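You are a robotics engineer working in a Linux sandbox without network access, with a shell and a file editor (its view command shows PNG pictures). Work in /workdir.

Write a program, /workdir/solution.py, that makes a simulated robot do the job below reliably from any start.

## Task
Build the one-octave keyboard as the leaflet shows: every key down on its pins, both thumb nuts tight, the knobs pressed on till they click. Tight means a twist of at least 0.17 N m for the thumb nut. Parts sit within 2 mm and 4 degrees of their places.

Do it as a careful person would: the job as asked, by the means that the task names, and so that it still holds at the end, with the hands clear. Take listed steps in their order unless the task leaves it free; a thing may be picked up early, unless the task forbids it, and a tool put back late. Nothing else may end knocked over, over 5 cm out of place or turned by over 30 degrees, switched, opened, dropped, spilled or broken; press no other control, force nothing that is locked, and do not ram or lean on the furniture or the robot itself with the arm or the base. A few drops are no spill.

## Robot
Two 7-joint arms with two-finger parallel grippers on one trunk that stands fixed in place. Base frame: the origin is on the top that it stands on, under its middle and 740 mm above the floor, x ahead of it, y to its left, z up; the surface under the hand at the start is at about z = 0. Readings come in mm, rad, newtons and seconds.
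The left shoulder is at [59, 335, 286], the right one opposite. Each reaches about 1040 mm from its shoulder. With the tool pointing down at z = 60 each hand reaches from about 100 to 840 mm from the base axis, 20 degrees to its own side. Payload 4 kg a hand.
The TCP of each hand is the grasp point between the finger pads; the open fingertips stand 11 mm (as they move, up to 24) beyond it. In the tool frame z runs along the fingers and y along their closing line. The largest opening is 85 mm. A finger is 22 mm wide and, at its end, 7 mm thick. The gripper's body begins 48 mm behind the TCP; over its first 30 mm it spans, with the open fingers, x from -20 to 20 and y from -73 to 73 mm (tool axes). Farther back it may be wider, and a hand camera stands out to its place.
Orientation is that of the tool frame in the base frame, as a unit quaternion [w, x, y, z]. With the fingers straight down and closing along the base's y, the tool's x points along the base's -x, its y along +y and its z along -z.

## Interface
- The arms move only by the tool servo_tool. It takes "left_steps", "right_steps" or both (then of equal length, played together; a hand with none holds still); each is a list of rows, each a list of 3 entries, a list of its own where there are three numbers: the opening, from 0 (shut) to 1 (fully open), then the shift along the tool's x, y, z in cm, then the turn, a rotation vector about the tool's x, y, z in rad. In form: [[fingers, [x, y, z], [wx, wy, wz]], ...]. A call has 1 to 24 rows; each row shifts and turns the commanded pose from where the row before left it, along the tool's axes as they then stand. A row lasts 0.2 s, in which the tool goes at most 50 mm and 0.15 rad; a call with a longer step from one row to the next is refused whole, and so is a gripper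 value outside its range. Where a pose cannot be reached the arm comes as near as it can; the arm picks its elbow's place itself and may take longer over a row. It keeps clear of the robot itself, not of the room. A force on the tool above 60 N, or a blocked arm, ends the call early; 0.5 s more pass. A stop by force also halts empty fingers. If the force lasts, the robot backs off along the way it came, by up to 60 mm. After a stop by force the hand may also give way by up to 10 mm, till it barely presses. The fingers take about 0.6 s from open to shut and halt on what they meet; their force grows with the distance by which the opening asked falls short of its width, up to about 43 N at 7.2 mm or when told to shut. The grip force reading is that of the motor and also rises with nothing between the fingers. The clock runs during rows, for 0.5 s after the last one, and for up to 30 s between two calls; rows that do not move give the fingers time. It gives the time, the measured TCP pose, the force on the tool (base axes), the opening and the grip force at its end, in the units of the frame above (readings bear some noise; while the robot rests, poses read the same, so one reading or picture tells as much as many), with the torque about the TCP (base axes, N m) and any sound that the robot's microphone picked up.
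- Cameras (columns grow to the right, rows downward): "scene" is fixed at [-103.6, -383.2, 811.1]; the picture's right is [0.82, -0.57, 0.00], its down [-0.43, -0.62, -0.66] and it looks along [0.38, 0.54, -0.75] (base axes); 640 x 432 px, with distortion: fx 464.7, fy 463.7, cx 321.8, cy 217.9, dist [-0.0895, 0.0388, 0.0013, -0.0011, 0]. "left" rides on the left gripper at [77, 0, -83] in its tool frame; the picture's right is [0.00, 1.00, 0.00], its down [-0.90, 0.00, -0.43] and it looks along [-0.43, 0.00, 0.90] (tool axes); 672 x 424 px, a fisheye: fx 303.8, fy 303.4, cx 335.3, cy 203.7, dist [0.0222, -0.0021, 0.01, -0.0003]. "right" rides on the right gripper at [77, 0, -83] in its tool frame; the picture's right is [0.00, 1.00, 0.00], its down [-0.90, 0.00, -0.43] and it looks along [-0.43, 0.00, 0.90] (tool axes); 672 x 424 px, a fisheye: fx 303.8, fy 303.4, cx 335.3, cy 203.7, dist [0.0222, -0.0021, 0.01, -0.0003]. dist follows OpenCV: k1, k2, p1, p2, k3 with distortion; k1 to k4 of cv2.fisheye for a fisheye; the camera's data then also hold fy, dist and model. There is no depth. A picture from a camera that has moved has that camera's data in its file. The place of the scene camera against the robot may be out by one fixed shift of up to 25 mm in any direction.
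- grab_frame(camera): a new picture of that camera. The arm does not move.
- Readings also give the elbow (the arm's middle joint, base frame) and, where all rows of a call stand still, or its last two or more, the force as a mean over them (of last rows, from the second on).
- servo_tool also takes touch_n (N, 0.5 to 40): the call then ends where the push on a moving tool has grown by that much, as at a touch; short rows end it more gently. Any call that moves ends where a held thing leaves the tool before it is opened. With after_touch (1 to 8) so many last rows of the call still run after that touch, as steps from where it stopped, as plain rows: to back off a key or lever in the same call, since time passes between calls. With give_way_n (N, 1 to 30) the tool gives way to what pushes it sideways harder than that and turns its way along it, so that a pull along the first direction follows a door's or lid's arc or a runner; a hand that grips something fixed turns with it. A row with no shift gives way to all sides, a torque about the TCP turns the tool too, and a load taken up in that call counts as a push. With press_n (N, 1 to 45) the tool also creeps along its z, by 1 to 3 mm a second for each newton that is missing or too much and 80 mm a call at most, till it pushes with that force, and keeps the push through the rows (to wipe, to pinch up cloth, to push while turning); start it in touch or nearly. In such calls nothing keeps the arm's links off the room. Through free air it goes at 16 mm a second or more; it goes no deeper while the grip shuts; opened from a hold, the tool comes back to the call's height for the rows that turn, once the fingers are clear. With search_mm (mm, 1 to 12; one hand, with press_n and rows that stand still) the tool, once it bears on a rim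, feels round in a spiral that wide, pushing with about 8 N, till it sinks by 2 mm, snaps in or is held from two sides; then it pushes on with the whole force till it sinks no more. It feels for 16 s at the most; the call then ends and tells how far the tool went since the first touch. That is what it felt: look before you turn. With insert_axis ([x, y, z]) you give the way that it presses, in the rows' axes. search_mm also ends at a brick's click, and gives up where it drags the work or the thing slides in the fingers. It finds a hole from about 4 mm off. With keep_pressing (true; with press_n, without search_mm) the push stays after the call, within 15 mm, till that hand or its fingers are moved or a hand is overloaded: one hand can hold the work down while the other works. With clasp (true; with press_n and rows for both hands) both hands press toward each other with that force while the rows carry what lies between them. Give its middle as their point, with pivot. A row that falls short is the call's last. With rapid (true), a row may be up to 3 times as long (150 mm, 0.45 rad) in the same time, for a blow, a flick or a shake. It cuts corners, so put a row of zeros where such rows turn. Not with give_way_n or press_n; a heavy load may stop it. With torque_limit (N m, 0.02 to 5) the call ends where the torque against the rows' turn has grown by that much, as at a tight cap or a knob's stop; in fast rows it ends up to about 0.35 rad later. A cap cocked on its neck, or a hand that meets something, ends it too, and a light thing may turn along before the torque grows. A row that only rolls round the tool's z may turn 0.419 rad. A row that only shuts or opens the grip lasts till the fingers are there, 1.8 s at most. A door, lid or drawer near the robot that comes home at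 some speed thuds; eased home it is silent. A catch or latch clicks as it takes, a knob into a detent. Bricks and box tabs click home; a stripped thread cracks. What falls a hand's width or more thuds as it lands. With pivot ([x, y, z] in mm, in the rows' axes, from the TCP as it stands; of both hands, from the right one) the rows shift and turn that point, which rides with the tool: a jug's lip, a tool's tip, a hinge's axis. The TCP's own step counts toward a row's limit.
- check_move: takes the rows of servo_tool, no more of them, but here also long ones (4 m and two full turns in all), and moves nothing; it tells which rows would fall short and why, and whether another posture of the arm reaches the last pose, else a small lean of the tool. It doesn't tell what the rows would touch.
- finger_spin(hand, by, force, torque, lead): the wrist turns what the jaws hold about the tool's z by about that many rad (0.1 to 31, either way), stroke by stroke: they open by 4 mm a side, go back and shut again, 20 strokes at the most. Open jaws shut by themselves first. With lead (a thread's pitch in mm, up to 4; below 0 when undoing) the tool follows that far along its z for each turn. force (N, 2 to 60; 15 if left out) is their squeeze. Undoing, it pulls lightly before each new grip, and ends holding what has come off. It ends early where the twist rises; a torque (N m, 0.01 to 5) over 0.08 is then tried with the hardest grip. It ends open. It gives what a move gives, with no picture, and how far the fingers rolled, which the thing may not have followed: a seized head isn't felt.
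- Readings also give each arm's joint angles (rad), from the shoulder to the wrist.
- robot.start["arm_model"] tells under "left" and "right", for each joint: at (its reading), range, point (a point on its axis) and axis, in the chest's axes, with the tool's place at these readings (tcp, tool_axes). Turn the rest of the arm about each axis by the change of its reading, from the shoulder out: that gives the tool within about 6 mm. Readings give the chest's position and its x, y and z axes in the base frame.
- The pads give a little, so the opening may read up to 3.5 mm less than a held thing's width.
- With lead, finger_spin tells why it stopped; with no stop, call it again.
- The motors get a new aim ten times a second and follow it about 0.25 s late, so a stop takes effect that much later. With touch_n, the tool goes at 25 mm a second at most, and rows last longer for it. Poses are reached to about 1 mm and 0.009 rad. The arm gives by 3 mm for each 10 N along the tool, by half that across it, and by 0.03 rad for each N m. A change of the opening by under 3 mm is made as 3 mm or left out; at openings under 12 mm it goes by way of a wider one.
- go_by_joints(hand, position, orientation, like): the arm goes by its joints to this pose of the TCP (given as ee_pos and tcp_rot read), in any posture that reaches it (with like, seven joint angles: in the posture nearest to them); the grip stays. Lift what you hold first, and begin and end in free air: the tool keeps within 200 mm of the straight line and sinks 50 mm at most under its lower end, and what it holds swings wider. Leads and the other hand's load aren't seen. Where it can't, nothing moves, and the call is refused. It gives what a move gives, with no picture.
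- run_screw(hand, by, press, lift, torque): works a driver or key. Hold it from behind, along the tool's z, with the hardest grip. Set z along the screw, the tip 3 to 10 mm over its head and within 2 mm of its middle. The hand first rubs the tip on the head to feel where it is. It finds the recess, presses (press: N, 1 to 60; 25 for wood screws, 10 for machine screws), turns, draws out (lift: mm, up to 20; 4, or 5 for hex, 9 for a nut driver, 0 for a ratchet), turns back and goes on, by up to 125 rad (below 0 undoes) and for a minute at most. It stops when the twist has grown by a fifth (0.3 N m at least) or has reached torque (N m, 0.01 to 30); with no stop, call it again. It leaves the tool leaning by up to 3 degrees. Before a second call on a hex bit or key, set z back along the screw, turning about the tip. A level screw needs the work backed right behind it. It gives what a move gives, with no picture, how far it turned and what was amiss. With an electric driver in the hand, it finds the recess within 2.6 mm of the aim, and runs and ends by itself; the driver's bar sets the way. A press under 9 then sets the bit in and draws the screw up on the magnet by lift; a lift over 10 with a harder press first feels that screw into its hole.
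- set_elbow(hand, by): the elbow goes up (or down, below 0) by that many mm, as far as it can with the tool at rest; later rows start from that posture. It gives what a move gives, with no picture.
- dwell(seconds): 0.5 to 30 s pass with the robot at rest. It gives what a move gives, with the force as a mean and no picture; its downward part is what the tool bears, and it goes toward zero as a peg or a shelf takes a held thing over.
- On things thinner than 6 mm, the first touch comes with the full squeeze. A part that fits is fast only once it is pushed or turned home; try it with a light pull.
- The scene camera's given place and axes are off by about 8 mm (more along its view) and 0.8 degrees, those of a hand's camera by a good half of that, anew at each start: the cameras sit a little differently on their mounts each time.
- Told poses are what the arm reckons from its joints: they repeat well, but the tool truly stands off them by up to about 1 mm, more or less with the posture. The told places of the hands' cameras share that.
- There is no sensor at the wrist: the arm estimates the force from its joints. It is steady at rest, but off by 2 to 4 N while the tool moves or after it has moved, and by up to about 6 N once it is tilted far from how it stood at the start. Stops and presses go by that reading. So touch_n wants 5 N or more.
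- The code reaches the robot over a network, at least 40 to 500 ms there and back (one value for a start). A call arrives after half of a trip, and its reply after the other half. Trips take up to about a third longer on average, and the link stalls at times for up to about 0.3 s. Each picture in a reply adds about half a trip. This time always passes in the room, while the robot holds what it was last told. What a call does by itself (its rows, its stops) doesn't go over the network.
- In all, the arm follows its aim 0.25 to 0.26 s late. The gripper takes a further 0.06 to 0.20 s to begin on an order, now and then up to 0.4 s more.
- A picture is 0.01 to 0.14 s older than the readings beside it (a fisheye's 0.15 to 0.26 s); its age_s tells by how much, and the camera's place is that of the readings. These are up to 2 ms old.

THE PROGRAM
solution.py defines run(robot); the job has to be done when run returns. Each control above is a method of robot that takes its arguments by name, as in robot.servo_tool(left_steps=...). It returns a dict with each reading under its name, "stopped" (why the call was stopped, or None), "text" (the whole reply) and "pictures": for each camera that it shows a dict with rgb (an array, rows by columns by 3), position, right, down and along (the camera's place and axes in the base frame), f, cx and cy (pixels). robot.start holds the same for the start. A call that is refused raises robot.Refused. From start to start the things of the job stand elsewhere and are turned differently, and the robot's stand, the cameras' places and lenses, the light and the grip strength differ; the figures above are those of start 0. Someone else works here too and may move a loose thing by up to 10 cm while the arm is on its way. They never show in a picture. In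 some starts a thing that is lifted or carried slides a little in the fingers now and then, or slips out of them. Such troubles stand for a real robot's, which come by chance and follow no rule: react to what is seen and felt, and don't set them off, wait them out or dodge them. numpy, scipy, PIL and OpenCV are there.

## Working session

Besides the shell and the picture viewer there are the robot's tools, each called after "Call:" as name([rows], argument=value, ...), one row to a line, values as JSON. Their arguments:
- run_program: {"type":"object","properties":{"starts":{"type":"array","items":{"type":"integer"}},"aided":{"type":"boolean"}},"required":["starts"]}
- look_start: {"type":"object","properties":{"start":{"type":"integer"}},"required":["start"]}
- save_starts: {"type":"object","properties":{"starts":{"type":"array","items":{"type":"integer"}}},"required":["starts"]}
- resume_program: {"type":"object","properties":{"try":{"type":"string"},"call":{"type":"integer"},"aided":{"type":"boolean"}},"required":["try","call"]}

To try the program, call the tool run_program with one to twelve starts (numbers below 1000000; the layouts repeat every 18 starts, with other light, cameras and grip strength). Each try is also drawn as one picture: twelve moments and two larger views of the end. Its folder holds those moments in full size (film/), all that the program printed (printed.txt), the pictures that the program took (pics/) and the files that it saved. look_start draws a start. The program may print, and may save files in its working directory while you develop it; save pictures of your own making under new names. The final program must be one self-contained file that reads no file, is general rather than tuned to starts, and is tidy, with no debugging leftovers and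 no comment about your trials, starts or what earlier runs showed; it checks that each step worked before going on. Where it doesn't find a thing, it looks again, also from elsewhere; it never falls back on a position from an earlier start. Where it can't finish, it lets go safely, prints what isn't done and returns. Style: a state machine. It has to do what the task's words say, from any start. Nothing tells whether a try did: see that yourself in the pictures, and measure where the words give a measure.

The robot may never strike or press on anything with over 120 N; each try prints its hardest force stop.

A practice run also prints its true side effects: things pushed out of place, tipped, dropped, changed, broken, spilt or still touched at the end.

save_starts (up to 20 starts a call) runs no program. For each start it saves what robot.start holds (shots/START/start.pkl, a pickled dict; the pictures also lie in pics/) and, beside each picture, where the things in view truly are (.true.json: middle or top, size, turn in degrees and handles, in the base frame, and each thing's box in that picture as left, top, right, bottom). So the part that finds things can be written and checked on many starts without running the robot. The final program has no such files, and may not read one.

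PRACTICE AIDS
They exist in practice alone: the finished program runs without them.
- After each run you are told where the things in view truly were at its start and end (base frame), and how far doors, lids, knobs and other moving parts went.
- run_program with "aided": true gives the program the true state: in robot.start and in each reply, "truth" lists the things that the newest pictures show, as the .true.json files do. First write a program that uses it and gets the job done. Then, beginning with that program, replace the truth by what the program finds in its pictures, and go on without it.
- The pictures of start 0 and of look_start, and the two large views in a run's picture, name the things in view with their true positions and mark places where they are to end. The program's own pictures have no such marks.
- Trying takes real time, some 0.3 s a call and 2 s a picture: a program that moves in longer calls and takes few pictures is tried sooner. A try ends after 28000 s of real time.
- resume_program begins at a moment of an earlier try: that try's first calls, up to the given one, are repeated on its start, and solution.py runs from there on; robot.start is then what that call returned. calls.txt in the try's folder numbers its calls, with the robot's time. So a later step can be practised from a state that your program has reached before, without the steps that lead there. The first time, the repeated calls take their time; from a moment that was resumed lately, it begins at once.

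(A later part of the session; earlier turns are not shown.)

```bash
cd /workdir && cat dev/brief.sh; cat dev/around.sh; cat dev/devlog.py; ls runs | tail -12; grep -n "finger_spin" runs/017_start2/log.txt | cut -c1-330 | head -20
```

```text
#!/bin/bash
# brief.sh run [from-line] [to-line]: notes, looks and messages only
sed -n "${2:-1},${3:-99999}p" /workdir/runs/$1/log.txt | grep -E "^  >>|^!!|look v|^== (survey|search|take)|REFUSED|heard" | grep -v ">> things" | sed -e 's/^#\([0-9]*\) look v\([0-9]*\)/@v\2/' -e 's/J \[[^]]*\]//' -e 's/ real .*//' | tr -s ' ' | awk '/^@v/{printf "%s ",$0; next}{print}' | cut -c1-${W:-230}
#!/bin/bash
# around.sh run pattern before after
grep -m${5:-1} -B$3 -A$4 -E "$2" /workdir/runs/$1/log.txt | grep -v "^    <" | grep -v "^==" | sed -e 's/J \[[^]]*\]//' -e "s/{'touch_n': \([0-9]*\)}/T\1/" -e 's/stopped in row \([0-9]*\) (.* hand): the force on the tool changed.*/TOUCH r\1/' -e 's/ rv \[[^]]*\]//' | tr -s ' ' | cut -c1-190


# ---- dev only: logging
import builtins, pickle, time
_log = open('log.txt', 'w')
np.set_printoptions(precision=2, suppress=True, linewidth=200)
def log(*a):
    builtins.print(*a, file=_log, flush=True)
def desc(p): return '%s yaw %.1f up %s' % (p.p, math.degrees(p.yaw), np.round(p.R[2], 2))
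def tw(a, b): return a.twist_to(b) * [1, 1, 1, 1e3, 1e3, 1e3]
def extra(r):
    return [l[:230] for l in r['text'].split('\n') if not l.startswith(('left_', 'right_', 'chest', 'clock', 'truth', 'left joints allow', 'right joints allow'))]
_N = dict(views=0, calls=0)
class _Spy:
    def __init__(self, robot): self._r = robot; self.start = robot.start; self.Refused = robot.Refused
    def __getattr__(self, name):
        f = getattr(self._r, name)
        def call(**k):
            _N['calls'] += 1
            try: r = f(**k)
            except self.Refused as e:
                log('#%d' % _N['calls'], name, 'REFUSED', str(e)[:300]); raise
            if name == 'check_move':
                if 'short' in r['text']: log('#%d' % _N['calls'], 'check', r['text'][:260])
            elif name != 'grab_frame':
                s = k.get('hand') or ('left' if 'left_steps' in k else 'right')
                o = {a: b for a, b in k.items() if not a.endswith('_steps') and a != 'hand'}
                log('#%d' % _N['calls'], s[0], name if name != 'servo_tool' else '%d rows' % len(k[s + '_steps']), o or '', 't=%.1f' % r['clock'], r[s + '_ee_pos'], 'F', r[s + '_contact_force'], 'gap %.1f/%.0f' % (r[s + '_finger_gap'], r[s + '_grip_force']), 'J', np.round(r[s + '_joint angles'], 1), extra(r) or '')
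            return r
        return call
_look = Arm.look
def _saving_look(self):
    pic = self.robot.grab_frame(camera=self.side)["pictures"][self.side]
    name = 'v%03d' % _N['views']; _N['views'] += 1
    pickle.dump(dict(pic=pic, p=self.tool.p, R=self.tool.R, gap=self.gap, side=self.side, mount=CAMERA_MOUNT.twist_to(self.mount)), open(name + '.pkl', 'wb'))
    log('#%d' % _N['calls'], 'look', name)
    return View(pic, self.tool, self.mount, self.gap)
Arm.look = _saving_look
def _fmt(a):
    if isinstance(a, Pose): return desc(a)
    if isinstance(a, Thing): return '<%s%s %s m%.2f>' % (a.kind.name, WHITE_KINDS.index(a.kind) if a.kind in WHITE_KINDS else '', desc(a.pose), a.merit)
    if isinstance(a, Grasp): return '%s %s grip %s lean %s open %.0f rel %.0f cost %.2f%s' % (a.arm.side, _fmt(a.thing), a.grip.p.round(), lean(a.thing.pose @ a.take)[:2], a.opening, a.release, a.cost, ' -> %s lean %s' % (desc(a.rest), lean(a.rest @ a.grip)[:2]) if a.rest else '')
    if isinstance(a, (list, tuple)): return '[' + (',\n    ' if a and isinstance(a[0], Thing) else ', ').join(_fmt(x) for x in a) + ']'
    if isinstance(a, np.ndarray) and a.shape == (6,): return str(a * [1, 1, 1, 1e3, 1e3, 1e3])
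    if isinstance(a, (float, np.floating)): return '%.2f' % a
    return str(a)
def note(*a): log('  >>', *[_fmt(x) for x in a])
def print(*a):
    log('!!', *a); builtins.print(*a)
_states = open('states.pkl', 'wb')
def _dump(job, name):
    pickle.dump((_N['calls'], _N['views'], name, freeze(job, _N.setdefault('big', []))), _states); _states.flush()
def _run(robot):
    job = Job(robot); state = job.start; t0 = time.time()
    if RESUME:
        name, blob, bigs = pickle.loads(zlib.decompress(base64.b64decode(RESUME)))
        job = thaw(blob, lambda i: bigs[i], robot); state = getattr(job, name)
        for a in job.arms: a.read(robot.start)
    while state:
        log('== %s (%d done) real %.0f cpu %.0f' % (state.__name__, len(job.done), time.time() - t0, time.process_time())); _dump(job, state.__name__)
        if len(job.done) >= STOP_AFTER and state.__name__ == 'choose': break
        try: state = state()
        except (robot.Refused, ValueError, IndexError, cv2.error) as trouble:
            import traceback; log('!! TRACE', traceback.format_exc()); state = job.after_trouble(state, trouble)
STOP_AFTER, RESUME = 99, None
def run(robot):
    _run(_Spy(robot))
015_start3
015_start7
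015_start8
016_start0
017_start0
017_start15
017_start17
017_start2
017_start20
017_start22
017_start29
017_start3
844:#625 r finger_spin {'by': 20, 'force': 15, 'torque': 0.25, 'lead': 1.0} t=1018.9 [274.9, -427.1, 78.8] F [-0.5, 0.6, 1.6] gap 34.4/0 J [ 0.5  1.1  1.8  2.5 -1.1  1.3 -3.1] ['fingers rolled: 17.628', 'strokes: 6']
845:#626 r finger_spin {'by': 20, 'force': 15, 'torque': 0.25, 'lead': 1.0} t=1090.2 [273.5, -427.5, 75.6] F [0.0, 0.1, 0.3] gap 34.4/0 J [ 0.5  1.   1.7  2.5 -1.1  1.2 -3.1] ['fingers rolled: 15.708', 'strokes: 6']
847:#628 r finger_spin {'by': 20, 'force': 15, 'torque': 0.25, 'lead': 1.0} t=1128.6 [273.8, -426.6, 75.0] F [0.6, 0.3, 0.0] gap 34.4/0 J [ 0.4  0.5  1.2  2.5 -1.   0.6 -1.1] ['fingers rolled: 4.608', 'strokes: 4', 'stopped: the twist at the wrist rose to the torque asked for']
849:#630 r finger_spin {'by': 20, 'force': 15, 'torque': 0.25, 'lead': 1.0} t=1140.8 [274.2, -426.6, 75.7] F [-0.9, 0.5, 0.6] gap 34.4/0 J [ 0.4  0.5  1.2  2.5 -1.   0.6 -1.2] ['fingers rolled: 0.017', 'strokes: 2', 'stopped: the twist at the wrist rose to the torque asked for']
```

```bash
cd /workdir && for r in 017_start2 017_start15 017_start3 017_start17 017_start29 017_start22; do echo $r; grep -B1 "finger_spin" runs/$r/log.txt | grep -v "^==\|^--\|>>" | sed -e "s/{'by': 20, 'force': 15, 'torque': 0.25, 'lead': 1.0}//" -e 's/the twist at the wrist rose to the torque asked for/TORQUE/' -e 's/F \[[^]]*\]//' -e "s/fingers rolled/roll/" | cut -c1-200; done | head -80
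```

```text
017_start2
#625 r finger_spin  t=1018.9 [274.9, -427.1, 78.8]  gap 34.4/0 J [ 0.5  1.1  1.8  2.5 -1.1  1.3 -3.1] ['roll: 17.628', 'strokes: 6']
#626 r finger_spin  t=1090.2 [273.5, -427.5, 75.6]  gap 34.4/0 J [ 0.5  1.   1.7  2.5 -1.1  1.2 -3.1] ['roll: 15.708', 'strokes: 6']
#627 r 2 rows  t=1091.1 [273.6, -427.3, 76.6]  gap 34.4/0 J [ 0.5  1.   1.7  2.5 -1.1  1.2 -3.1] 
#628 r finger_spin  t=1128.6 [273.8, -426.6, 75.0]  gap 34.4/0 J [ 0.4  0.5  1.2  2.5 -1.   0.6 -1.1] ['roll: 4.608', 'strokes: 4', 'stopped: TORQUE']
#629 r 2 rows  t=1129.5 [273.9, -426.7, 76.0]  gap 34.4/0 J [ 0.4  0.5  1.2  2.5 -1.   0.6 -1.1] 
#630 r finger_spin  t=1140.8 [274.2, -426.6, 75.7]  gap 34.4/0 J [ 0.4  0.5  1.2  2.5 -1.   0.6 -1.2] ['roll: 0.017', 'strokes: 2', 'stopped: TORQUE']
017_start15
#636 r finger_spin  t=1070.8 [408.0, 83.4, 81.8]  gap 36.8/0 J [ 1.1  0.8  0.6  1.5 -0.6  1.  -2.9] ['roll: 14.312', 'strokes: 6']
#637 r finger_spin  t=1127.8 [408.5, 80.5, 87.0]  gap 0.0/20 J [ 0.7  0.8 -0.2  1.5  0.   0.9 -0.2] ['roll: 9.425', 'strokes: 4', 'stopped: the grip shut on nothing']
#848 l finger_spin  t=1521.2 [406.2, 85.9, 81.9]  gap 34.4/0 J [ 0.3  0.6 -0.4  1.9  0.4  0.7  0.7] ['stops so far: 10, the hardest at 84 N', 'roll: 13.317', 'strokes: 7', 'stopped: TORQUE']
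#849 l finger_spin  t=1555.3 [406.3, 86.0, 82.0]  gap 34.0/0 J [ 0.3  0.6 -0.4  1.9  0.4  0.7  0.8] ['stops so far: 10, the hardest at 84 N', 'roll: 3.019', 'strokes: 5', 'stopped: TORQUE']
#850 l finger_spin  t=1587.0 [405.9, 85.8, 83.1]  gap 34.8/0 J [ 0.3  0.6 -0.4  1.9  0.4  0.7  0.7] ['stops so far: 10, the hardest at 84 N', 'roll: 2.845', 'strokes: 4', 'stopped: TORQUE']
#887 l finger_spin  t=1647.0 [404.3, 82.6, 80.0]  gap 36.0/0 J [ 0.8  0.6  0.2  1.9 -0.   0.7 -1.2] ['stops so far: 10, the hardest at 84 N', 'roll: 0.367', 'strokes: 2', 'stopped: TORQUE']
#914 l finger_spin  t=1743.8 [406.0, -107.9, 78.0]  gap 34.4/0 J [ 0.4  1.  -0.9  1.4  0.8  1.1  2.9] ['stops so far: 10, the hardest at 84 N', 'roll: 14.312', 'strokes: 6']
#915 l finger_spin  t=1813.8 [406.4, -107.2, 75.7]  gap 34.4/0 J [ 0.4  1.  -0.9  1.4  0.8  1.2  2.9] ['stops so far: 10, the hardest at 84 N', 'roll: 15.708', 'strokes: 6']
#916 l 2 rows  t=1814.9 [406.2, -107.3, 76.6]  gap 34.4/0 J [ 0.4  1.  -0.9  1.4  0.8  1.2  2.9] ['stops so far: 10, the hardest at 84 N']
#917 l finger_spin  t=1865.7 [406.6, -107.4, 74.6]  gap 34.4/0 J [ 0.6  0.9 -0.5  1.4  0.4  1.   1.1] ['stops so far: 10, the hardest at 84 N', 'roll: 8.098', 'strokes: 5', 'stopped: TORQUE']
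#918 l 2 rows  t=1866.8 [406.8, -107.2, 77.1]  gap 34.4/0 J [ 0.6  0.9 -0.5  1.4  0.4  1.   1.1] ['stops so far: 10, the hardest at 84 N']
#919 l finger_spin  t=1878.1 [407.0, -106.9, 76.7]  gap 34.4/0 J [ 0.6  0.9 -0.5  1.4  0.4  1.   1.1] ['stops so far: 10, the hardest at 84 N', 'roll: 0.035', 'strokes: 2', 'stopped: TORQUE']
017_start3
#554 r finger_spin  t=843.2 [112.0, 170.6, 79.9]  gap 36.1/0 J [ 1.8  0.7  0.5  1.6 -0.4  0.9 -2.9] ['roll: 14.661', 'strokes: 6']
#555 r finger_spin  t=913.2 [112.1, 171.6, 77.3]  gap 35.2/0 J [ 1.8  0.8  0.5  1.6 -0.5  0.9 -2.8] ['roll: 15.708', 'strokes: 6']
#556 r finger_spin  t=963.0 [111.6, 170.9, 76.2]  gap 34.5/0 J [ 1.4  0.7 -0.2  1.6  0.2  0.8 -0.7] ['roll: 7.645', 'strokes: 5', 'stopped: TORQUE']
#557 r finger_spin  t=974.1 [111.6, 170.9, 76.1]  gap 34.5/0 J [ 1.4  0.7 -0.2  1.6  0.2  0.8 -0.7] ['roll: 0.017', 'strokes: 2', 'stopped: TORQUE']
#584 r finger_spin  t=1074.0 [303.1, 187.1, 77.4]  gap 34.5/0 J [ 1.4  0.9  0.5  1.3 -0.4  1.  -2.7] ['roll: 17.977', 'strokes: 6']
#585 r finger_spin  t=1144.6 [303.9, 187.6, 75.1]  gap 34.5/0 J [ 1.4  0.9  0.6  1.3 -0.5  1.1 -2.9] ['roll: 15.882', 'strokes: 6']
#586 r 2 rows  t=1145.5 [303.5, 187.4, 77.5]  gap 34.5/0 J [ 1.4  0.9  0.6  1.3 -0.5  1.1 -2.9] 
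#587 r finger_spin  t=1182.5 [303.7, 187.4, 77.1]  gap 34.5/0 J [ 1.1  0.9 -0.1  1.3  0.1  1.  -0.6] ['roll: 4.503', 'strokes: 4', 'stopped: TORQUE']
#588 r finger_spin  t=1193.7 [303.5, 187.3, 77.0]  gap 34.5/0 J [ 1.1  0.9 -0.1  1.3  0.1  1.  -0.6] ['roll: 0.035', 'strokes: 2', 'stopped: TORQUE']
017_start17
#493 l finger_spin  t=855.8 [182.3, 56.9, 76.1]  gap 34.3/0 J [ 0.3  0.9 -1.3  2.3  1.1  1.   2.8] ['roll: 15.01', 'strokes: 6']
#494 l finger_spin  t=925.9 [182.1, 56.7, 73.1]  gap 34.1/0 J [ 0.3  0.9 -1.3  2.3  1.2  0.9  2.8] ['roll: 15.708', 'strokes: 6']
#495 l 2 rows  t=927.0 [182.2, 56.8, 74.8]  gap 34.1/0 J [ 0.3  0.9 -1.3  2.3  1.1  0.9  2.8] 
#496 l finger_spin  t=984.1 [182.0, 56.9, 71.8]  gap 34.1/0 J [ 0.7  0.5 -0.6  2.3  0.7  0.5  0.6] ['roll: 7.191', 'strokes: 6', 'stopped: TORQUE']
#497 l 2 rows  t=985.3 [182.0, 57.1, 75.0]  gap 34.1/0 J [ 0.7  0.5 -0.6  2.3  0.6  0.5  0.6] 
#498 l finger_spin  t=996.7 [182.2, 57.4, 74.9]  gap 34.3/0 J [ 0.6  0.5 -0.7  2.3  0.7  0.5  0.6] ['roll: 0.017', 'strokes: 2', 'stopped: TORQUE']
#528 r finger_spin  t=1102.5 [373.3, 37.3, 78.9]  gap 34.3/0 J [ 1.4  0.8  0.8  1.7 -0.7  0.9 -3.1] ['roll: 14.486', 'strokes: 6']
#529 r finger_spin  t=1172.0 [372.8, 37.1, 78.6]  gap 34.3/0 J [ 1.4  0.8  0.9  1.7 -0.7  0.9 -3.1] ['roll: 15.708', 'strokes: 6']
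#530 r finger_spin  t=1222.6 [373.1, 37.1, 78.7]  gap 34.3/0 J [ 1.   0.7  0.2  1.7 -0.2  0.8 -1.2] ['roll: 8.116', 'strokes: 5', 'stopped: TORQUE']
#531 r finger_spin  t=1233.8 [373.3, 37.0, 78.7]  gap 34.3/0 J [ 1.   0.7  0.2  1.7 -0.2  0.8 -1.3] ['roll: 0.035', 'strokes: 2', 'stopped: TORQUE']
017_start29
#967 l finger_spin  t=1801.4 [158.1, 8.8, 79.1]  gap 34.4/0 J [ 0.5  0.9 -1.3  2.2  1.1  1.   2.9] ['roll: 16.057', 'strokes: 6']
#968 l finger_spin  t=1871.4 [158.3, 9.1, 77.0]  gap 34.4/0 J [ 0.5  0.9 -1.3  2.2  1.1  1.   2.8] ['roll: 15.533', 'strokes: 6']
#969 l finger_spin  t=1919.0 [158.3, 9.2, 75.3]  gap 34.4/0 J [ 0.9  0.5 -0.6  2.2  0.5  0.6  0.4] ['roll: 6.51', 'strokes: 5', 'stopped: TORQUE']
#970 l 2 rows  t=1920.3 [158.0, 9.0, 76.5]  gap 34.4/0 J [ 0.8  0.5 -0.6  2.2  0.5  0.6  0.4] 
#971 l finger_spin  t=1931.8 [157.6, 8.7, 76.2]  gap 34.4/0 J [ 0.8  0.5 -0.6  2.2  0.6  0.6  0.5] ['roll: 0.035', 'strokes: 2', 'stopped: TORQUE']
#1620 r finger_spin  t=2993.2 [350.5, 6.3, 78.6]  gap 36.4/0 J [ 1.2  0.6  0.5  1.8 -0.5  0.8 -2.5] ['roll: 17.977', 'strokes: 6']
#1621 r finger_spin  t=3065.0 [350.6, 6.1, 77.0]  gap 35.2/0 J [ 1.4  0.8  0.9  1.9 -0.8  0.9 -3.1] ['roll: 16.581', 'strokes: 6']
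#1622 r finger_spin  t=3099.7 [351.6, 6.4, 77.0]  gap 34.4/0 J [ 0.9  0.6  0.1  1.8 -0.1  0.7 -0.7] ['roll: 3.159', 'strokes: 4', 'stopped: TORQUE']
#1623 r finger_spin  t=3111.2 [351.9, 6.4, 76.9]  gap 34.4/0 J [ 0.9  0.6  0.1  1.8 -0.1  0.7 -0.7] ['roll: 0.017', 'strokes: 2', 'stopped: TORQUE']
017_start22
#631 r finger_spin  t=945.7 [391.4, 76.0, 79.4]  gap 35.5/0 J [ 1.3  0.8  0.7  1.6 -0.6  1.  -3. ] ['roll: 17.628', 'strokes: 6']
#632 r finger_spin  t=1016.0 [391.2, 76.1, 77.1]  gap 35.3/0 J [ 1.3  0.8  0.7  1.6 -0.6  1.  -3. ] ['roll: 15.708', 'strokes: 6']
#633 r finger_spin  t=1053.8 [391.1, 76.1, 76.8]  gap 34.3/0 J [ 1.   0.7  0.2  1.6 -0.2  0.8 -1.4] ['roll: 4.957', 'strokes: 4', 'stopped: TORQUE']
#634 r finger_spin  t=1065.1 [391.2, 76.1, 76.8]  gap 34.3/0 J [ 1.   0.8  0.2  1.6 -0.2  0.9 -1.4] ['roll: 0.017', 'strokes: 2', 'stopped: TORQUE']
#676 r finger_spin  t=1176.8 [401.6, -116.2, 80.4]  gap 34.3/0 J [ 1.2  0.7  0.9  2.  -0.8  0.8 -3. ] ['roll: 15.01', 'strokes: 6']
#677 r finger_spin  t=1246.8 [401.4, -116.1, 78.2]  gap 34.3/0 J [ 1.2  0.7  0.9  2.  -0.8  0.8 -3. ] ['roll: 15.708', 'strokes: 6']
#678 r finger_spin  t=1297.1 [401.7, -116.1, 77.6]  gap 34.3/0 J [ 0.7  0.6  0.2  2.  -0.2  0.6 -0.8] ['roll: 7.645', 'strokes: 5', 'stopped: TORQUE']
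#679 r finger_spin  t=1308.3 [401.9, -116.2, 77.6]  gap 34.3/0 J [ 0.7  0.6  0.2  2.  -0.2  0.6 -0.8] ['roll: 0.017', 'strokes: 2', 'stopped: TORQUE']
```

```bash
cd /workdir && sed -n '/^class Fit/,$p' src/b_vision.py; cat dev/dv.py | head -70; cat tmp/q3.py
```

```text
class Fit:
    pose: Pose
    support: float      # share of the edge points in view that lie on an edge of the picture
    count: int          # how many do


def adjust(terms, sigma, reaches, start=None):
    """Finds the unknowns (zero, give or take sigma) that put the shapes' edges on those in the pictures.

    Each term is a view, a shape, a function from the unknowns to the shape's pose, and what may hide it.
    """
    sigma = np.array(sigma, float)
    x = np.zeros(len(sigma)) if start is None else start / sigma
    eye = np.eye(len(sigma))
    for reach in reaches:
        matches = [(match_edges(view, shape, place(x * sigma), reach, others), place)
                   for view, shape, place, others in terms]

        def misses(at):
            return np.concatenate([match.misses(place(at * sigma)) for match, place in matches])
        base = misses(x)
        trust = np.concatenate([match.trust for match, _ in matches])
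        jacobian = np.array([(misses(x + 1e-3 * probe) - base) * 1e3 for probe in eye]).T
        step = np.zeros(len(sigma))
        for scale in np.geomspace(0.6, 0.25, 6) * reach:
            weight = trust / (1 + ((base + jacobian @ step) / scale) ** 2) ** 2 / max(1.0, 0.3 * reach) ** 2
            step = -np.linalg.solve(jacobian.T @ (jacobian * weight[:, None]) + eye, jacobian.T @ (weight * base) + x)
        x = x + step
    good = trust * (abs(base + jacobian @ step) < 0.9)
    return x * sigma, good.sum() / max(len(good), 1), int(good.sum())


def fit_shape(views, shape, guess, sigma, reaches=(8, 5, 3, 2), others=(), start=None):
    """Moves a shape from a guess (good to sigma, own axes) until it matches the pictures."""
    terms = [(view, shape, guess.nudged, others) for view in views]
    twist, support, count = adjust(terms, sigma, reaches, None if start is None else guess.twist_to(start))
    return Fit(guess.nudged(twist), support, count)


def scan_shape(views, shape, guess, sigma, others=(), tries=800):
    """Of many poses around a guess, the one whose edges fall on the most contrast."""
    twists = np.random.default_rng(0).normal(size=(tries, 6)) * sigma
    turns = guess.R @ Rotation.from_rotvec(twists[:, 3:]).as_matrix()
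    score = np.zeros(tries)
    for view in views:
        match = match_edges(view, shape, guess, 2, others)
        if len(match.points):
            pixels = view.project(match.points @ turns.transpose(0, 2, 1) + guess(twists[:, None, :3]))
            one, other = (view.sample(pixels + way * match.normals, view.tones) for way in (-1.5, 1.5))
            score += np.minimum(norm((one - other)[..., :3]), 0.3).sum(1)
    return guess.nudged(twists[score.argmax()])


def agreement(views, shape, pose, others=()):
    """The share of a shape's edges that show in the pictures. Its ends count as much as its sides."""
    matches = [match_edges(view, shape, pose, 2, others) for view in views]
    shown = np.concatenate([match.trust * (abs(match.misses(pose)) < 0.9) for match in matches])
    lengthwise = np.concatenate([abs(shape.edges[match.index, 4]) > 0.7 for match in matches])
    return np.mean([shown[group].sum() / (group.sum() + 4) for group in (lengthwise, ~lengthwise)])


def merit(views, shape, pose, others=()):
    """The same, beyond what chance gives at that spot."""
    beside = [pose.nudged(vec(x, y, 0, 0, 0, 0)) for x in (-5, 5) for y in (-5, 5)]
    return agreement(views, shape, pose, others) - np.mean([agreement(views, shape, place, others) for place in beside])
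# dev helpers: exec the sources in one namespace
import glob,pickle,sys,os,time
sys.path.insert(0,'/workdir')
for _f in sorted(glob.glob('/workdir/src/*.py')): exec(compile(open(_f).read(),_f,'exec'))
from tools_montage import montage
np.set_printoptions(precision=3,suppress=True,linewidth=170)
def told_tool(pic):
    u,_,vt=np.linalg.svd(np.array([pic['right'],pic['down'],pic['along']]).T)
    return Pose(pic['position'],u@vt)@CAMERA_MOUNT.inv()
def oldview(f,d=np.zeros(6),gap=85):
    pic=list(pickle.load(open('/workdir/runs/'+f+'.pkl','rb'))['pictures'].values())[0]
    return View(pic,told_tool(pic),CAMERA_MOUNT.nudged(np.array(d,float)),gap)
def draw(view,items,scale=2,crop=None,gam=0.75,others=(),flip=True):
    im=cv2.resize((255*(view.image[:,:,::-1]/255)**gam).astype(np.uint8),None,fx=scale,fy=scale,interpolation=cv2.INTER_CUBIC)
    for shape,pose in items:
        m=match_edges(view,shape,pose,2,[o for o in others if o[1] is not pose])
        if not len(m.points): continue
        for a,t,e in zip(view.project(pose(m.points)),m.trust,m.misses(pose)):
            c=(0,255,0) if t>.5 and abs(e)<.9 else (0,0,255) if t>.5 else (255,128,0)
            cv2.circle(im,(int(((a[0]+.5)*scale-.5)*16),int(((a[1]+.5)*scale-.5)*16)),13,c,-1,cv2.LINE_AA,4)
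    if crop is not None:
        c=view.project(crop[0])*scale; w,h=crop[1:]
        im=cv2.getRectSubPix(im,(w,h),(float(round(c[0])),float(round(c[1]))))
    return np.ascontiguousarray(im[::-1,::-1]) if flip else im
def bundle(views,objs,g,free,mount0,reaches=(6,4,3,2,2,2),vs=(.4,.4,.4,.0015,.0015,.0015),ms=(3,3,3,.01,.01,.01),verbose=True):
    """objs: list of [builder(g), pose, sigma, view indices]; fits free params, object poses, mount and per-view errors"""
    nk=len(free);no=len(objs);nv=len(views)
    sg=np.r_[np.full(nk,1.5),np.concatenate([o[2] for o in objs]),ms,np.tile(vs,nv)]; x=np.zeros(len(sg))
    def state(x):
        gg=dict(g)
        for n,(k,v) in enumerate(zip(free,x)): gg[k]=g[k]+v+0.004+0.0011*(n*7%13)
        for i,v in enumerate(views): v.camera=v.tool@mount0.nudged(x[nk+6*no:nk+6*no+6]+x[nk+6*no+6+6*i:nk+6*no+12+6*i])
        return gg,[o[1].nudged(x[nk+6*i:nk+6*i+6]) for i,o in enumerate(objs)]
    def pts(shape,m,pose):
        r=shape.edges[m.index]; eye=pose.inv()(m.view.camera.p); ac=unit(np.cross(r[:,3:6],unit(eye-r[:,:3])))
        sgn=np.where(r[:,15]!=0,r[:,15],np.sign((ac*(r[:,6:9]+r[:,9:12])).sum(1)))
        return r[:,:3]+ac*(sgn*r[:,12])[:,None]
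    for reach in reaches:
        gg,poses=state(x); shapes=[o[0](gg) for o in objs]
        M=[(i,match_edges(views[j],shapes[i],poses[i],reach,[(shapes[k],poses[k]) for k in range(no) if k!=i])) for i,o in enumerate(objs) for j in o[3]]
        M=[m for m in M if len(m[1].points)]
        def res(x,rebuild=False):
            gg,poses=state(x); sh=[o[0](gg) for o in objs] if rebuild else shapes
            if any(len(a.edges)!=len(b.edges) for a,b in zip(sh,shapes)): return None
            return np.concatenate([((m.view.project(poses[i](pts(sh[i],m,poses[i]) if rebuild else m.points))-m.found)*m.normals).sum(1) for i,m in M])
        r=res(x); tr=np.concatenate([m.trust for i,m in M]); J=[]
        for k in range(len(x)):
            e=np.zeros(len(x));e[k]=sg[k]*1e-4; a=res(x+e,k<nk)
            J.append((a-r)*1e4 if a is not None else (r-res(x-e,True))*1e4)
        J=np.array(J).T; d=np.zeros(len(x))
        for sc in np.geomspace(.6,.25,8)*reach:
            w=tr/(1+((r+J@d)/sc)**2)**2/1.0; H=J.T@(J*w[:,None])+np.eye(len(x)); d=-np.linalg.solve(H,J.T@(w*r)+x/sg)
        x=x+d*sg
    gg,poses=state(x); sd=np.sqrt(np.diag(np.linalg.inv(H)))*sg
    if verbose:
        print('n',len(r),'med',np.median(abs(r+J@d)[tr>.5]))
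        print(', '.join('%s=%.2f(%.2f)'%(k,gg[k],s) for k,s in zip(free,sd)))
        print('mount',x[nk+6*no:nk+6*no+6]*[1,1,1,1e3,1e3,1e3],'view rms',x[nk+6*no+6:].reshape(-1,6).std(0)*[1,1,1,1e3,1e3,1e3])
        for p in poses: print(p.p,round(math.degrees(p.yaw),2),round(math.degrees(p.tilt),2),end=' | ')
        print()
    return gg,poses,mount0.nudged(x[nk+6*no:nk+6*no+6])
def view_of(f,mount=None):
    d=pickle.load(open(f if f.startswith('/') else '/workdir/runs/'+f+'.pkl','rb'))
    return View(d['pic'],Pose(d['p'],d['R']),mount or CAMERA_MOUNT,d['gap'])
SURVEY={s-108:('008' if s<117 else '009')+'_start%d'%s for s in range(108,126)}
def load_views(run,mounts=None,n=999):
    out=[]
    for f in sorted(glob.glob('/workdir/runs/%s/v*.pkl'%run))[:n]:
        d=pickle.load(open(f,'rb')); m=CAMERA_MOUNT.nudged(mounts[d['side']] if mounts else d['mount'])
        v=View(d['pic'],Pose(d['p'],d['R']),m,d['gap']); v.side=d['side']; v.name=f[-8:-4]; out.append(v)
exec(open('/workdir/tmp/ff.py').read().split("if __name__")[0])
def show(run,pick,n=4):
    S=[a for a in states(run) if a[2]=='choose']
    job=pick([ (a,job_at(run,a)) for a in S])
    t0=time.time(); it=job.options(); print('---',run,job.step.name,[(t.pose.p.round(),t.turns) for t in job.candidates()])
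    for k,g in zip(range(n),it):
        print('  ',g.arm.side,g.thing.pose.p.round(),g.grip.p.round(),'w',g.width,lean(g.thing.pose@g.take)[:2].round(2),'%.2f'%g.cost,'' if g.rest is None else (g.rest.p.round(),round(math.degrees(g.rest.yaw)),g.rest.R[2].round(1),lean(g.rest@g.grip)[:2].round(2)),'%.1fs'%(time.time()-t0))
first=lambda nd:(lambda L:next(j for a,j in L if len(j.done)==nd))
fallen=lambda nd:(lambda L:next(j for a,j in L if len(j.done)==nd and any(t.turns for t in j.things)))
if __name__=='__main__':
    show('015_start2',first(5)); show('015_start20',first(12)); show('015_start3',first(3)); show('015_start29',fallen(12)); show('015_start15',fallen(9)); show('015_start0',fallen(14))
```

```bash
cd /workdir && grep -n "^!!" runs/017_start20/log.txt | head -30; echo; grep -n "^!!" runs/017_start29/log.txt | tail -22
```

```text
82:!! HOOK drops at [ 360.06 -474.95   70.04] yaw -180.0 up [-0.24 -0.39  0.89]
88:!! white key C: it slipped from the fingers
121:!! white key C: set down, to be gripped anew
147:!! white key C: set down, to be gripped anew
295:!! HOOK drops at [ 266.9  -512.44   72.39] yaw -13.1 up [0. 0. 1.]
301:!! white key F: it slipped from the fingers
337:!! white key F: set down, to be gripped anew
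369:!! white key F: out of reach
438:!! white key F: out of reach
476:!! white key F: not to be seen
517:!! white key F: not to be seen
566:!! white key F: no longer where it was
616:!! white key F: not to be seen
633:!! white key F: something is in the way of the fingers
648:!! white key F: something is in the way of the fingers
662:!! white key F: something is in the way of the fingers
677:!! white key F: something is in the way of the fingers
691:!! white key F: something is in the way of the fingers
704:!! white key F: something is in the way of the fingers
719:!! white key F: something is in the way of the fingers
733:!! white key F: something is in the way of the fingers
748:!! white key F: something is in the way of the fingers
752:!! Not done: white key F, white key G, white key A, white key B, white key C', black key C#, black key D#, black key F#, black key G#, black key A#, panel, left thumb nut, right thumb nut, pitch knob, tone knob, level knob

966:!! black key F#: it slipped from the fingers
1082:!! black key A#: set down, to be gripped anew
1089:!! black key A#: not as it was seen before
1194:!! HOOK drops at [204.    38.32  84.12] yaw -30.3 up [-0.07  0.42  0.91]
1200:!! left thumb nut: it slipped from the fingers
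1274:!! HOOK drops at [ 461.88 -305.49   84.  ] yaw 4.7 up [0.28 0.28 0.92]
1280:!! right thumb nut: it slipped from the fingers
1318:!! right thumb nut: set down, to be gripped anew
1342:!! right thumb nut: out of reach
1393:!! right thumb nut: out of reach
1443:!! right thumb nut: out of reach
1493:!! right thumb nut: out of reach
1543:!! right thumb nut: out of reach
1593:!! right thumb nut: out of reach
1643:!! right thumb nut: out of reach
1693:!! right thumb nut: out of reach
1743:!! right thumb nut: out of reach
1793:!! right thumb nut: out of reach
1820:!! right thumb nut: not to be seen
1853:!! right thumb nut: set down, to be gripped anew
1990:!! HOOK drops at [328.42 -22.47  90.3 ] yaw 37.1 up [-0. -0.  1.]
1996:!! level knob: it slipped from the fingers
```

```bash
cd /workdir && W=250 dev/brief.sh 017_start20 295 640; sed -n 338,369p runs/017_start20/log.txt | cut -c1-330
```

```text
!! HOOK drops at [ 266.9 -512.44 72.39] yaw -13.1 up [0. 0. 1.]
!! white key F: it slipped from the fingers
== search (3 done)
@v032 @v033 @v034  >> searched <white key0 [ 289.88 -555.12 11.6 ] yaw -52.4 up [ 1. 0. -0.] m0.66> 2 False
 >> chosen white key F right <white key0 [ 289.88 -555.12 11.6 ] yaw -52.4 up [ 1. 0. -0.] m0.66> grip [ 16. -30. 8.] lean [-0. 0.65] open 30 rel 0 cost 13.55 -> [ 130.34 -144.34 64. ] yaw 45.0 up [0. 1. 0.] lean [-0. -0.92]
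@v035  >> seen <white key0 [ 289.74 -554.86 11.31] yaw -52.5 up [ 1. 0. -0.] m0.37> [-0.28 0.04 0.3 -1.81 -0.01 -0.81]
@v036  >> held [-0.18 -0.13 -0.31 -0.55 0.11 -2.53] 0.71 0.34
!! white key F: set down, to be gripped anew
!! white key F: out of reach
== survey (3 done)
@v037 @v038 @v039 @v040 @v041 @v042 @v043 @v044 @v045 @v046 == take_stock (3 done)
!! white key F: out of reach
== survey (3 done)
@v047 @v048 @v049 @v050 @v051 @v052 @v053 @v054 @v055 @v056 == take_stock (3 done)
!! white key F: not to be seen
== search (3 done)
== survey (3 done)
@v057 @v058 @v059 @v060 @v061 @v062 @v063 @v064 @v065 @v066 == take_stock (3 done)
!! white key F: not to be seen
== search (3 done)
== survey (3 done)
@v067 @v068 @v069 @v070 @v071 @v072 @v073 @v074 @v075 @v076 == take_stock (3 done)
 >> chosen white key F right <white key0 [ 608.3 -817.73 -0.49] yaw 89.2 up [-0. -0. 1.] m0.27> grip [-3. 13. 35.] lean [0. 0.25] open 31 rel 0 cost 8.57 -> [ 604. -112. 0.] yaw 90.0 up [0. 0. 1.] lean [0. 0.25]
@v077  >> seen <white key2 [ 607.08 -820.94 -0.39] yaw -99.3 up [0. 0. 1.] m0.13> [ -3.23 1.18 0.11 -0.01 -0.05 2993.52]
!! white key F: no longer where it was
== search (3 done)
@v078 @v079 @v080  >> searched <white key0 [ 598.11 -822.37 65.56] yaw 97.5 up [ 0.16 -0.91 0.39] m0.17> 1.50 True
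== survey (3 done)
@v081 @v082 @v083 @v084 @v085 @v086 @v087 @v088 @v089 @v090 == take_stock (3 done)
!! white key F: not to be seen
== search (3 done)
@v091 @v092 @v093  >> searched <white key0 [447.25 81.97 78.81] yaw 26.9 up [-0.37 -0.9 0.21] m0.33> 1.50 True
 >> chosen white key F right <white key0 [447.25 81.97 78.81] yaw 26.9 up [-0.37 -0.9 0.21] m0.33> grip [ 0. -53. -2.] lean [ 0.36 -0.88] open 36 rel 0 cost 83.88 -> [309.66 -69.66 64. ] yaw 45.0 up [ 0. -1. 0.] lean [-0. -0.65]
!! white key F: something is in the way of the fingers
 >> chosen white key F right <white key0 [447.25 81.97 78.81] yaw 26.9 up [-0.37 -0.9 0.21] m0.33> grip [ 0. -52. -4.] lean [-0.35 1.01] open 36 rel 0 cost 156.28 -> [309.66 -69.66 64. ] yaw 45.0 up [ 0. -1. 0.] lean [0. 0.79]
== choose (3 done) real 730 cpu 80
#262 r 23 rows  t=427.7 [180.6, -647.2, 300.0] F [-0.9, -0.9, 1.1] gap 25.2/0 J [-1.9  0.2 -0.8  1.8  0.1  1.3  0.1] 
#263 check left hand would fall short: row 22, 23, 24 (row 22: joint 6 at its end (1 is at the shoulder); short by 39.0 mm and 0.0 rad; no clear posture reaches the last pose from here; it does with the tool turned by [-0.192, -0.192, 0.0] rad about the base axes)
#264 check left hand would fall short: row 22, 23, 24 (row 22: joint 6 at its end (1 is at the shoulder); short by 39.0 mm and 0.0 rad; no clear posture reaches the last pose from here; it does with the tool turned by [-0.192, -0.192, 0.0] rad about the base axes)
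#265 check left hand would fall short: row 21, 22, 23, 24 (row 21: joint 6 at its end (1 is at the shoulder); short by 4.0 mm and 0.017 rad; no clear posture reaches the last pose from here; it does with the tool turned by [-0.14, 0.14, 0.192] rad about the base axes)
#266 check left hand would fall short: row 18, 19, 20, 21, 22, 23, 24 (row 18: joint 6, 7 at its end (1 is at the shoulder); short by 24.0 mm and 0.017 rad; no clear posture reaches the last pose from here; it does with the tool turned by [-0.122, 0.14, 0.192] rad about 
#267 check left hand would fall short: row 21, 22, 23, 24 (row 21: joint 6 at its end (1 is at the shoulder); short by 4.0 mm and 0.017 rad; no clear posture reaches the last pose from here; it does with the tool turned by [-0.14, 0.14, 0.192] rad about the base axes)
#268 check left hand would fall short: row 18, 19, 20, 21, 22, 23, 24 (row 18: joint 6, 7 at its end (1 is at the shoulder); short by 24.0 mm and 0.017 rad; no clear posture reaches the last pose from here; it does with the tool turned by [-0.122, 0.14, 0.192] rad about 
#269 check left hand would fall short: row 22, 23, 24 (row 22: joint 6 at its end (1 is at the shoulder); short by 4.0 mm and 0.017 rad; no clear posture reaches the last pose from here; it does with the tool turned by [-0.14, 0.14, 0.192] rad about the base axes)
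#270 check left hand would fall short: row 18, 19, 20 (row 18: joint 6, 7 at its end (1 is at the shoulder); short by 24.0 mm and 0.017 rad; no clear posture reaches the last pose from here; it does with the tool turned by [-0.122, 0.14, 0.192] rad about the base axes)
#271 check left hand would fall short: row 21, 22, 23, 24 (row 21: joint 6 at its end (1 is at the shoulder); short by 4.0 mm and 0.017 rad; no clear posture reaches the last pose from here; it does with the tool turned by [-0.14, 0.14, 0.192] rad about the base axes)
#272 check left hand would fall short: row 18, 19, 20, 21, 22, 23, 24 (row 18: joint 6, 7 at its end (1 is at the shoulder); short by 24.0 mm and 0.017 rad; no clear posture reaches the last pose from here; it does with the tool turned by [-0.122, 0.14, 0.192] rad about 
#273 check left hand would fall short: row 23, 24 (row 23: joint 6 at its end (1 is at the shoulder); short by 39.0 mm and 0.0 rad; no clear posture reaches the last pose from here; it does with the tool turned by [-0.192, -0.192, 0.0] rad about the base axes)
#274 check left hand would fall short: row 22, 23, 24 (row 22: joint 6 at its end (1 is at the shoulder); short by 39.0 mm and 0.0 rad; no clear posture reaches the last pose from here; it does with the tool turned by [-0.192, -0.192, 0.0] rad about the base axes)
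#275 check left hand would fall short: row 21, 22, 23, 24 (row 21: joint 6 at its end (1 is at the shoulder); short by 4.0 mm and 0.017 rad; no clear posture reaches the last pose from here; it does with the tool turned by [-0.14, 0.14, 0.192] rad about the base axes)
#276 check left hand would fall short: row 18, 19, 20, 21, 22, 23, 24 (row 18: joint 6, 7 at its end (1 is at the shoulder); short by 24.0 mm and 0.017 rad; no clear posture reaches the last pose from here; it does with the tool turned by [-0.122, 0.14, 0.192] rad about 
#277 check left hand would fall short: row 22, 23, 24 (row 22: joint 6 at its end (1 is at the shoulder); short by 39.0 mm and 0.0 rad; no clear posture reaches the last pose from here; it does with the tool turned by [-0.192, -0.192, 0.0] rad about the base axes)
#278 check left hand would fall short: row 21, 22, 23, 24 (row 21: joint 6 at its end (1 is at the shoulder); short by 4.0 mm and 0.017 rad; no clear posture reaches the last pose from here; it does with the tool turned by [-0.14, 0.14, 0.192] rad about the base axes)
#279 check left hand would fall short: row 18, 19, 20, 21, 22, 23, 24 (row 18: joint 6, 7 at its end (1 is at the shoulder); short by 24.0 mm and 0.017 rad; no clear posture reaches the last pose from here; it does with the tool turned by [-0.122, 0.14, 0.192] rad about 
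#280 check left hand would fall short: row 22, 23 (row 22: joint 6 at its end (1 is at the shoulder); short by 23.0 mm and 0.0 rad; another posture of the arm reaches the last pose)
#281 check left hand would fall short: row 22, 23, 24 (row 22: joint 6 at its end (1 is at the shoulder); short by 4.0 mm and 0.017 rad; no clear posture reaches the last pose from here; it does with the tool turned by [-0.14, 0.14, 0.192] rad about the base axes)
#282 check left hand would fall short: row 18, 19, 20 (row 18: joint 6, 7 at its end (1 is at the shoulder); short by 24.0 mm and 0.017 rad; no clear posture reaches the last pose from here; it does with the tool turned by [-0.122, 0.14, 0.192] rad about the base axes)
#283 check left hand would fall short: row 22, 23, 24 (row 22: joint 6 at its end (1 is at the shoulder); short by 4.0 mm and 0.017 rad; no clear posture reaches the last pose from here; it does with the tool turned by [-0.14, 0.14, 0.192] rad about the base axes)
#284 check left hand would fall short: row 18, 19, 20 (row 18: joint 6, 7 at its end (1 is at the shoulder); short by 24.0 mm and 0.017 rad; no clear posture reaches the last pose from here; it does with the tool turned by [-0.122, 0.14, 0.192] rad about the base axes)
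#285 check left hand would fall short: row 22, 23, 24 (row 22: joint 6 at its end (1 is at the shoulder); short by 39.0 mm and 0.0 rad; no clear posture reaches the last pose from here; it does with the tool turned by [-0.192, -0.192, 0.0] rad about the base axes)
#286 check left hand would fall short: row 22 (row 22: joint 6 at its end (1 is at the shoulder); short by 23.0 mm and 0.0 rad; another posture of the arm reaches the last pose)
#287 check left hand would fall short: row 21, 22, 23, 24 (row 21: joint 6 at its end (1 is at the shoulder); short by 4.0 mm and 0.017 rad; no clear posture reaches the last pose from here; it does with the tool turned by [-0.14, 0.14, 0.192] rad about the base axes)
#288 check left hand would fall short: row 18, 19, 20, 21, 22, 23, 24 (row 18: joint 6, 7 at its end (1 is at the shoulder); short by 24.0 mm and 0.017 rad; no clear posture reaches the last pose from here; it does with the tool turned by [-0.122, 0.14, 0.192] rad about 
#289 check left hand would fall short: row 22, 23, 24 (row 22: joint 6 at its end (1 is at the shoulder); short by 39.0 mm and 0.0 rad; no clear posture reaches the last pose from here; it does with the tool turned by [-0.192, -0.192, 0.0] rad about the base axes)
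#290 l go_by_joints {'position': [183.6, 647.5, 299.3], 'orientation': [np.float64(-0.0010003541880849733), np.float64(0.8873141648313714), np.float64(0.4611632807071727), np.float64(0.0010003541880849733)], 'like': [-1.1995555045476376, 0.2, 0, 1.8, 0, 1.2, -0.0006508678239578458]} t=446.8 [183.7, 647.3, 299.3] F [-0.1, -0.7, -
#291 r go_by_joints {'position': [180.6, -647.2, 300.0], 'orientation': [np.float64(-0.0020006272950008923), np.float64(0.8862778916853952), np.float64(-0.46314521879270654), np.float64(0.0020006272950008923)], 'like': [-1.2074730219091099, 0.2, 0, 1.8, 0, 1.2, 0.002799358683304831]} t=449.3 [180.6, -646.9, 299.7] F [-0.4, -0.8,
!! white key F: out of reach
```

```bash
cd /workdir && W=250 dev/brief.sh 017_start29 1274 1400; sed -n 1319,1342p runs/017_start29/log.txt | cut -c1-330
```

```text
!! HOOK drops at [ 461.88 -305.49 84. ] yaw 4.7 up [0.28 0.28 0.92]
!! right thumb nut: it slipped from the fingers
== search (15 done)
@v124 @v125 @v126  >> searched <thumb nut [ 507.05 -279.3 15.04] yaw 84.1 up [-0. -0. -1.] m0.67> 2 False
 >> chosen right thumb nut left <thumb nut [ 507.05 -279.3 15.04] yaw 84.1 up [-0. -0. -1.] m0.67> grip [ -5. 14. -12.] lean [ 0. -0.79] open 38 rel 0 cost 15.53 -> [171. 166. 11.8] yaw -109.6 up [-0.34 0.94 0. ] lean [0. 0.79]
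@v127  >> seen <thumb nut [ 508.47 -279.45 14.31] yaw -146.6 up [-0. 0. -1.] m0.58> [ 0.91 -1.11 0.73 -2.11 -1.24 3.08]
@v128  >> held [ 0.3 -0.9 0.64 -78.91 -27.01 -0.04] 0.83 0.38
!! right thumb nut: set down, to be gripped anew
!! right thumb nut: out of reach
== survey (15 done)
@v129 @v130 @v131 @v132 @v133 @v134 @v135 @v136 @v137 @v138 == take_stock (15 done)
!! right thumb nut: out of reach
== survey (15 done)
@v139 @v140 @v141 
== choose (15 done) real 2873 cpu 247
#1036 l 22 rows  t=2063.0 [182.8, 646.5, 301.7] F [2.3, -1.1, -1.0] gap 32.4/0 J [-2.2  0.7 -1.8  1.8  0.7  1.6  1.7] 
#1037 l go_by_joints {'position': [182.8, 646.5, 301.7], 'orientation': [np.float64(0.0009998465353343354), np.float64(0.783879683702119), np.float64(-0.6209046984426223), np.float64(-0.0029995396060030063)], 'like': [-1.2006828799996572, 0.2, 0, 1.8, 0, 1.2, 2.2988815788723787]} t=2068.5 [182.7, 646.8, 302.1] F [1.7, -2.2, -1.5
#1038 check right hand would fall short: row 17, 18, 19, 20, 21, 22, 23, 24 (row 17: the arm would meet the robot's body; short by 31.0 mm and 0.035 rad; another posture of the arm reaches the last pose)
#1039 check right hand would fall short: row 18, 19, 20, 21, 22, 23, 24 (row 18: the arm would meet the robot's body; short by 61.0 mm and 0.192 rad; another posture of the arm reaches the last pose)
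#1040 check right hand would fall short: row 18, 19, 20, 21, 22, 23, 24 (row 18: the arm would meet the robot's body; short by 61.0 mm and 0.192 rad; another posture of the arm reaches the last pose)
#1041 check right hand would fall short: row 17, 18, 19, 20, 21, 22, 23, 24 (row 17: the arm would meet the robot's body; short by 31.0 mm and 0.035 rad; another posture of the arm reaches the last pose)
#1042 check right hand would fall short: row 17, 18, 19, 20, 21, 22, 23, 24 (row 17: the arm would meet the robot's body; short by 31.0 mm and 0.035 rad; another posture of the arm reaches the last pose)
#1043 check right hand would fall short: row 18, 19, 20, 21, 22, 23, 24 (row 18: the arm would meet the robot's body; short by 61.0 mm and 0.192 rad; another posture of the arm reaches the last pose)
#1044 check right hand would fall short: row 17, 18, 19, 20, 21, 22, 23, 24 (row 17: the arm would meet the robot's body; short by 31.0 mm and 0.035 rad; another posture of the arm reaches the last pose)
#1045 check right hand would fall short: row 18, 19, 20, 21, 22, 23, 24 (row 18: the arm would meet the robot's body; short by 61.0 mm and 0.192 rad; another posture of the arm reaches the last pose)
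#1046 check right hand would fall short: row 17, 18, 19, 20, 21, 22, 23, 24 (row 17: the arm would meet the robot's body; short by 31.0 mm and 0.035 rad; another posture of the arm reaches the last pose)
#1047 check right hand would fall short: row 18, 19, 20, 21, 22, 23, 24 (row 18: the arm would meet the robot's body; short by 61.0 mm and 0.192 rad; another posture of the arm reaches the last pose)
#1048 check right hand would fall short: row 18, 19, 20, 21, 22, 23, 24 (row 18: the arm would meet the robot's body; short by 61.0 mm and 0.192 rad; another posture of the arm reaches the last pose)
#1049 check right hand would fall short: row 17, 18, 19, 20, 21, 22, 23, 24 (row 17: the arm would meet the robot's body; short by 31.0 mm and 0.035 rad; another posture of the arm reaches the last pose)
#1050 check right hand would fall short: row 18, 19, 20, 21, 22, 23, 24 (row 18: the arm would meet the robot's body; short by 44.0 mm and 0.052 rad; another posture of the arm reaches the last pose)
#1051 check right hand would fall short: row 18, 19, 20, 21, 22, 23, 24 (row 18: the arm would meet the robot's body; short by 44.0 mm and 0.052 rad; another posture of the arm reaches the last pose)
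#1052 check right hand would fall short: row 18, 19, 20, 21, 22, 23, 24 (row 18: the arm would meet the robot's body; short by 44.0 mm and 0.052 rad; another posture of the arm reaches the last pose)
#1053 check right hand would fall short: row 18, 19, 20, 21, 22, 23, 24 (row 18: the arm would meet the robot's body; short by 44.0 mm and 0.052 rad; another posture of the arm reaches the last pose)
#1054 check right hand would fall short: row 18, 19, 20, 21, 22, 23, 24 (row 18: the arm would meet the robot's body; short by 44.0 mm and 0.052 rad; another posture of the arm reaches the last pose)
#1055 check right hand would fall short: row 18, 19, 20, 21, 22, 23, 24 (row 18: the arm would meet the robot's body; short by 44.0 mm and 0.052 rad; another posture of the arm reaches the last pose)
#1056 l go_by_joints {'position': [182.7, 646.8, 302.1], 'orientation': [np.float64(0.003000013500091125), np.float64(0.7830035235237838), np.float64(-0.6220027990188933), np.float64(-0.003000013500091125)], 'like': [-1.2012767165147649, 0.2, 0, 1.8, 0, 1.2, 2.3022901235781648]} t=2091.4 [182.8, 646.7, 302.0] F [1.7, -2.2, -1.7]
#1057 r go_by_joints {'position': [181.9, -645.2, 300.6], 'orientation': [np.float64(-0.002999446653134037), np.float64(-0.513905193236965), np.float64(0.8578417427963346), np.float64(0.0)], 'like': [-1.2017742233216233, 0.2, 0, 1.8, 0, 1.2, -1.1019517576840792]} t=2092.6 [181.9, -645.2, 300.5] F [1.5, -1.0, -0.8] gap 85.2/0 J [
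!! right thumb nut: out of reach
```

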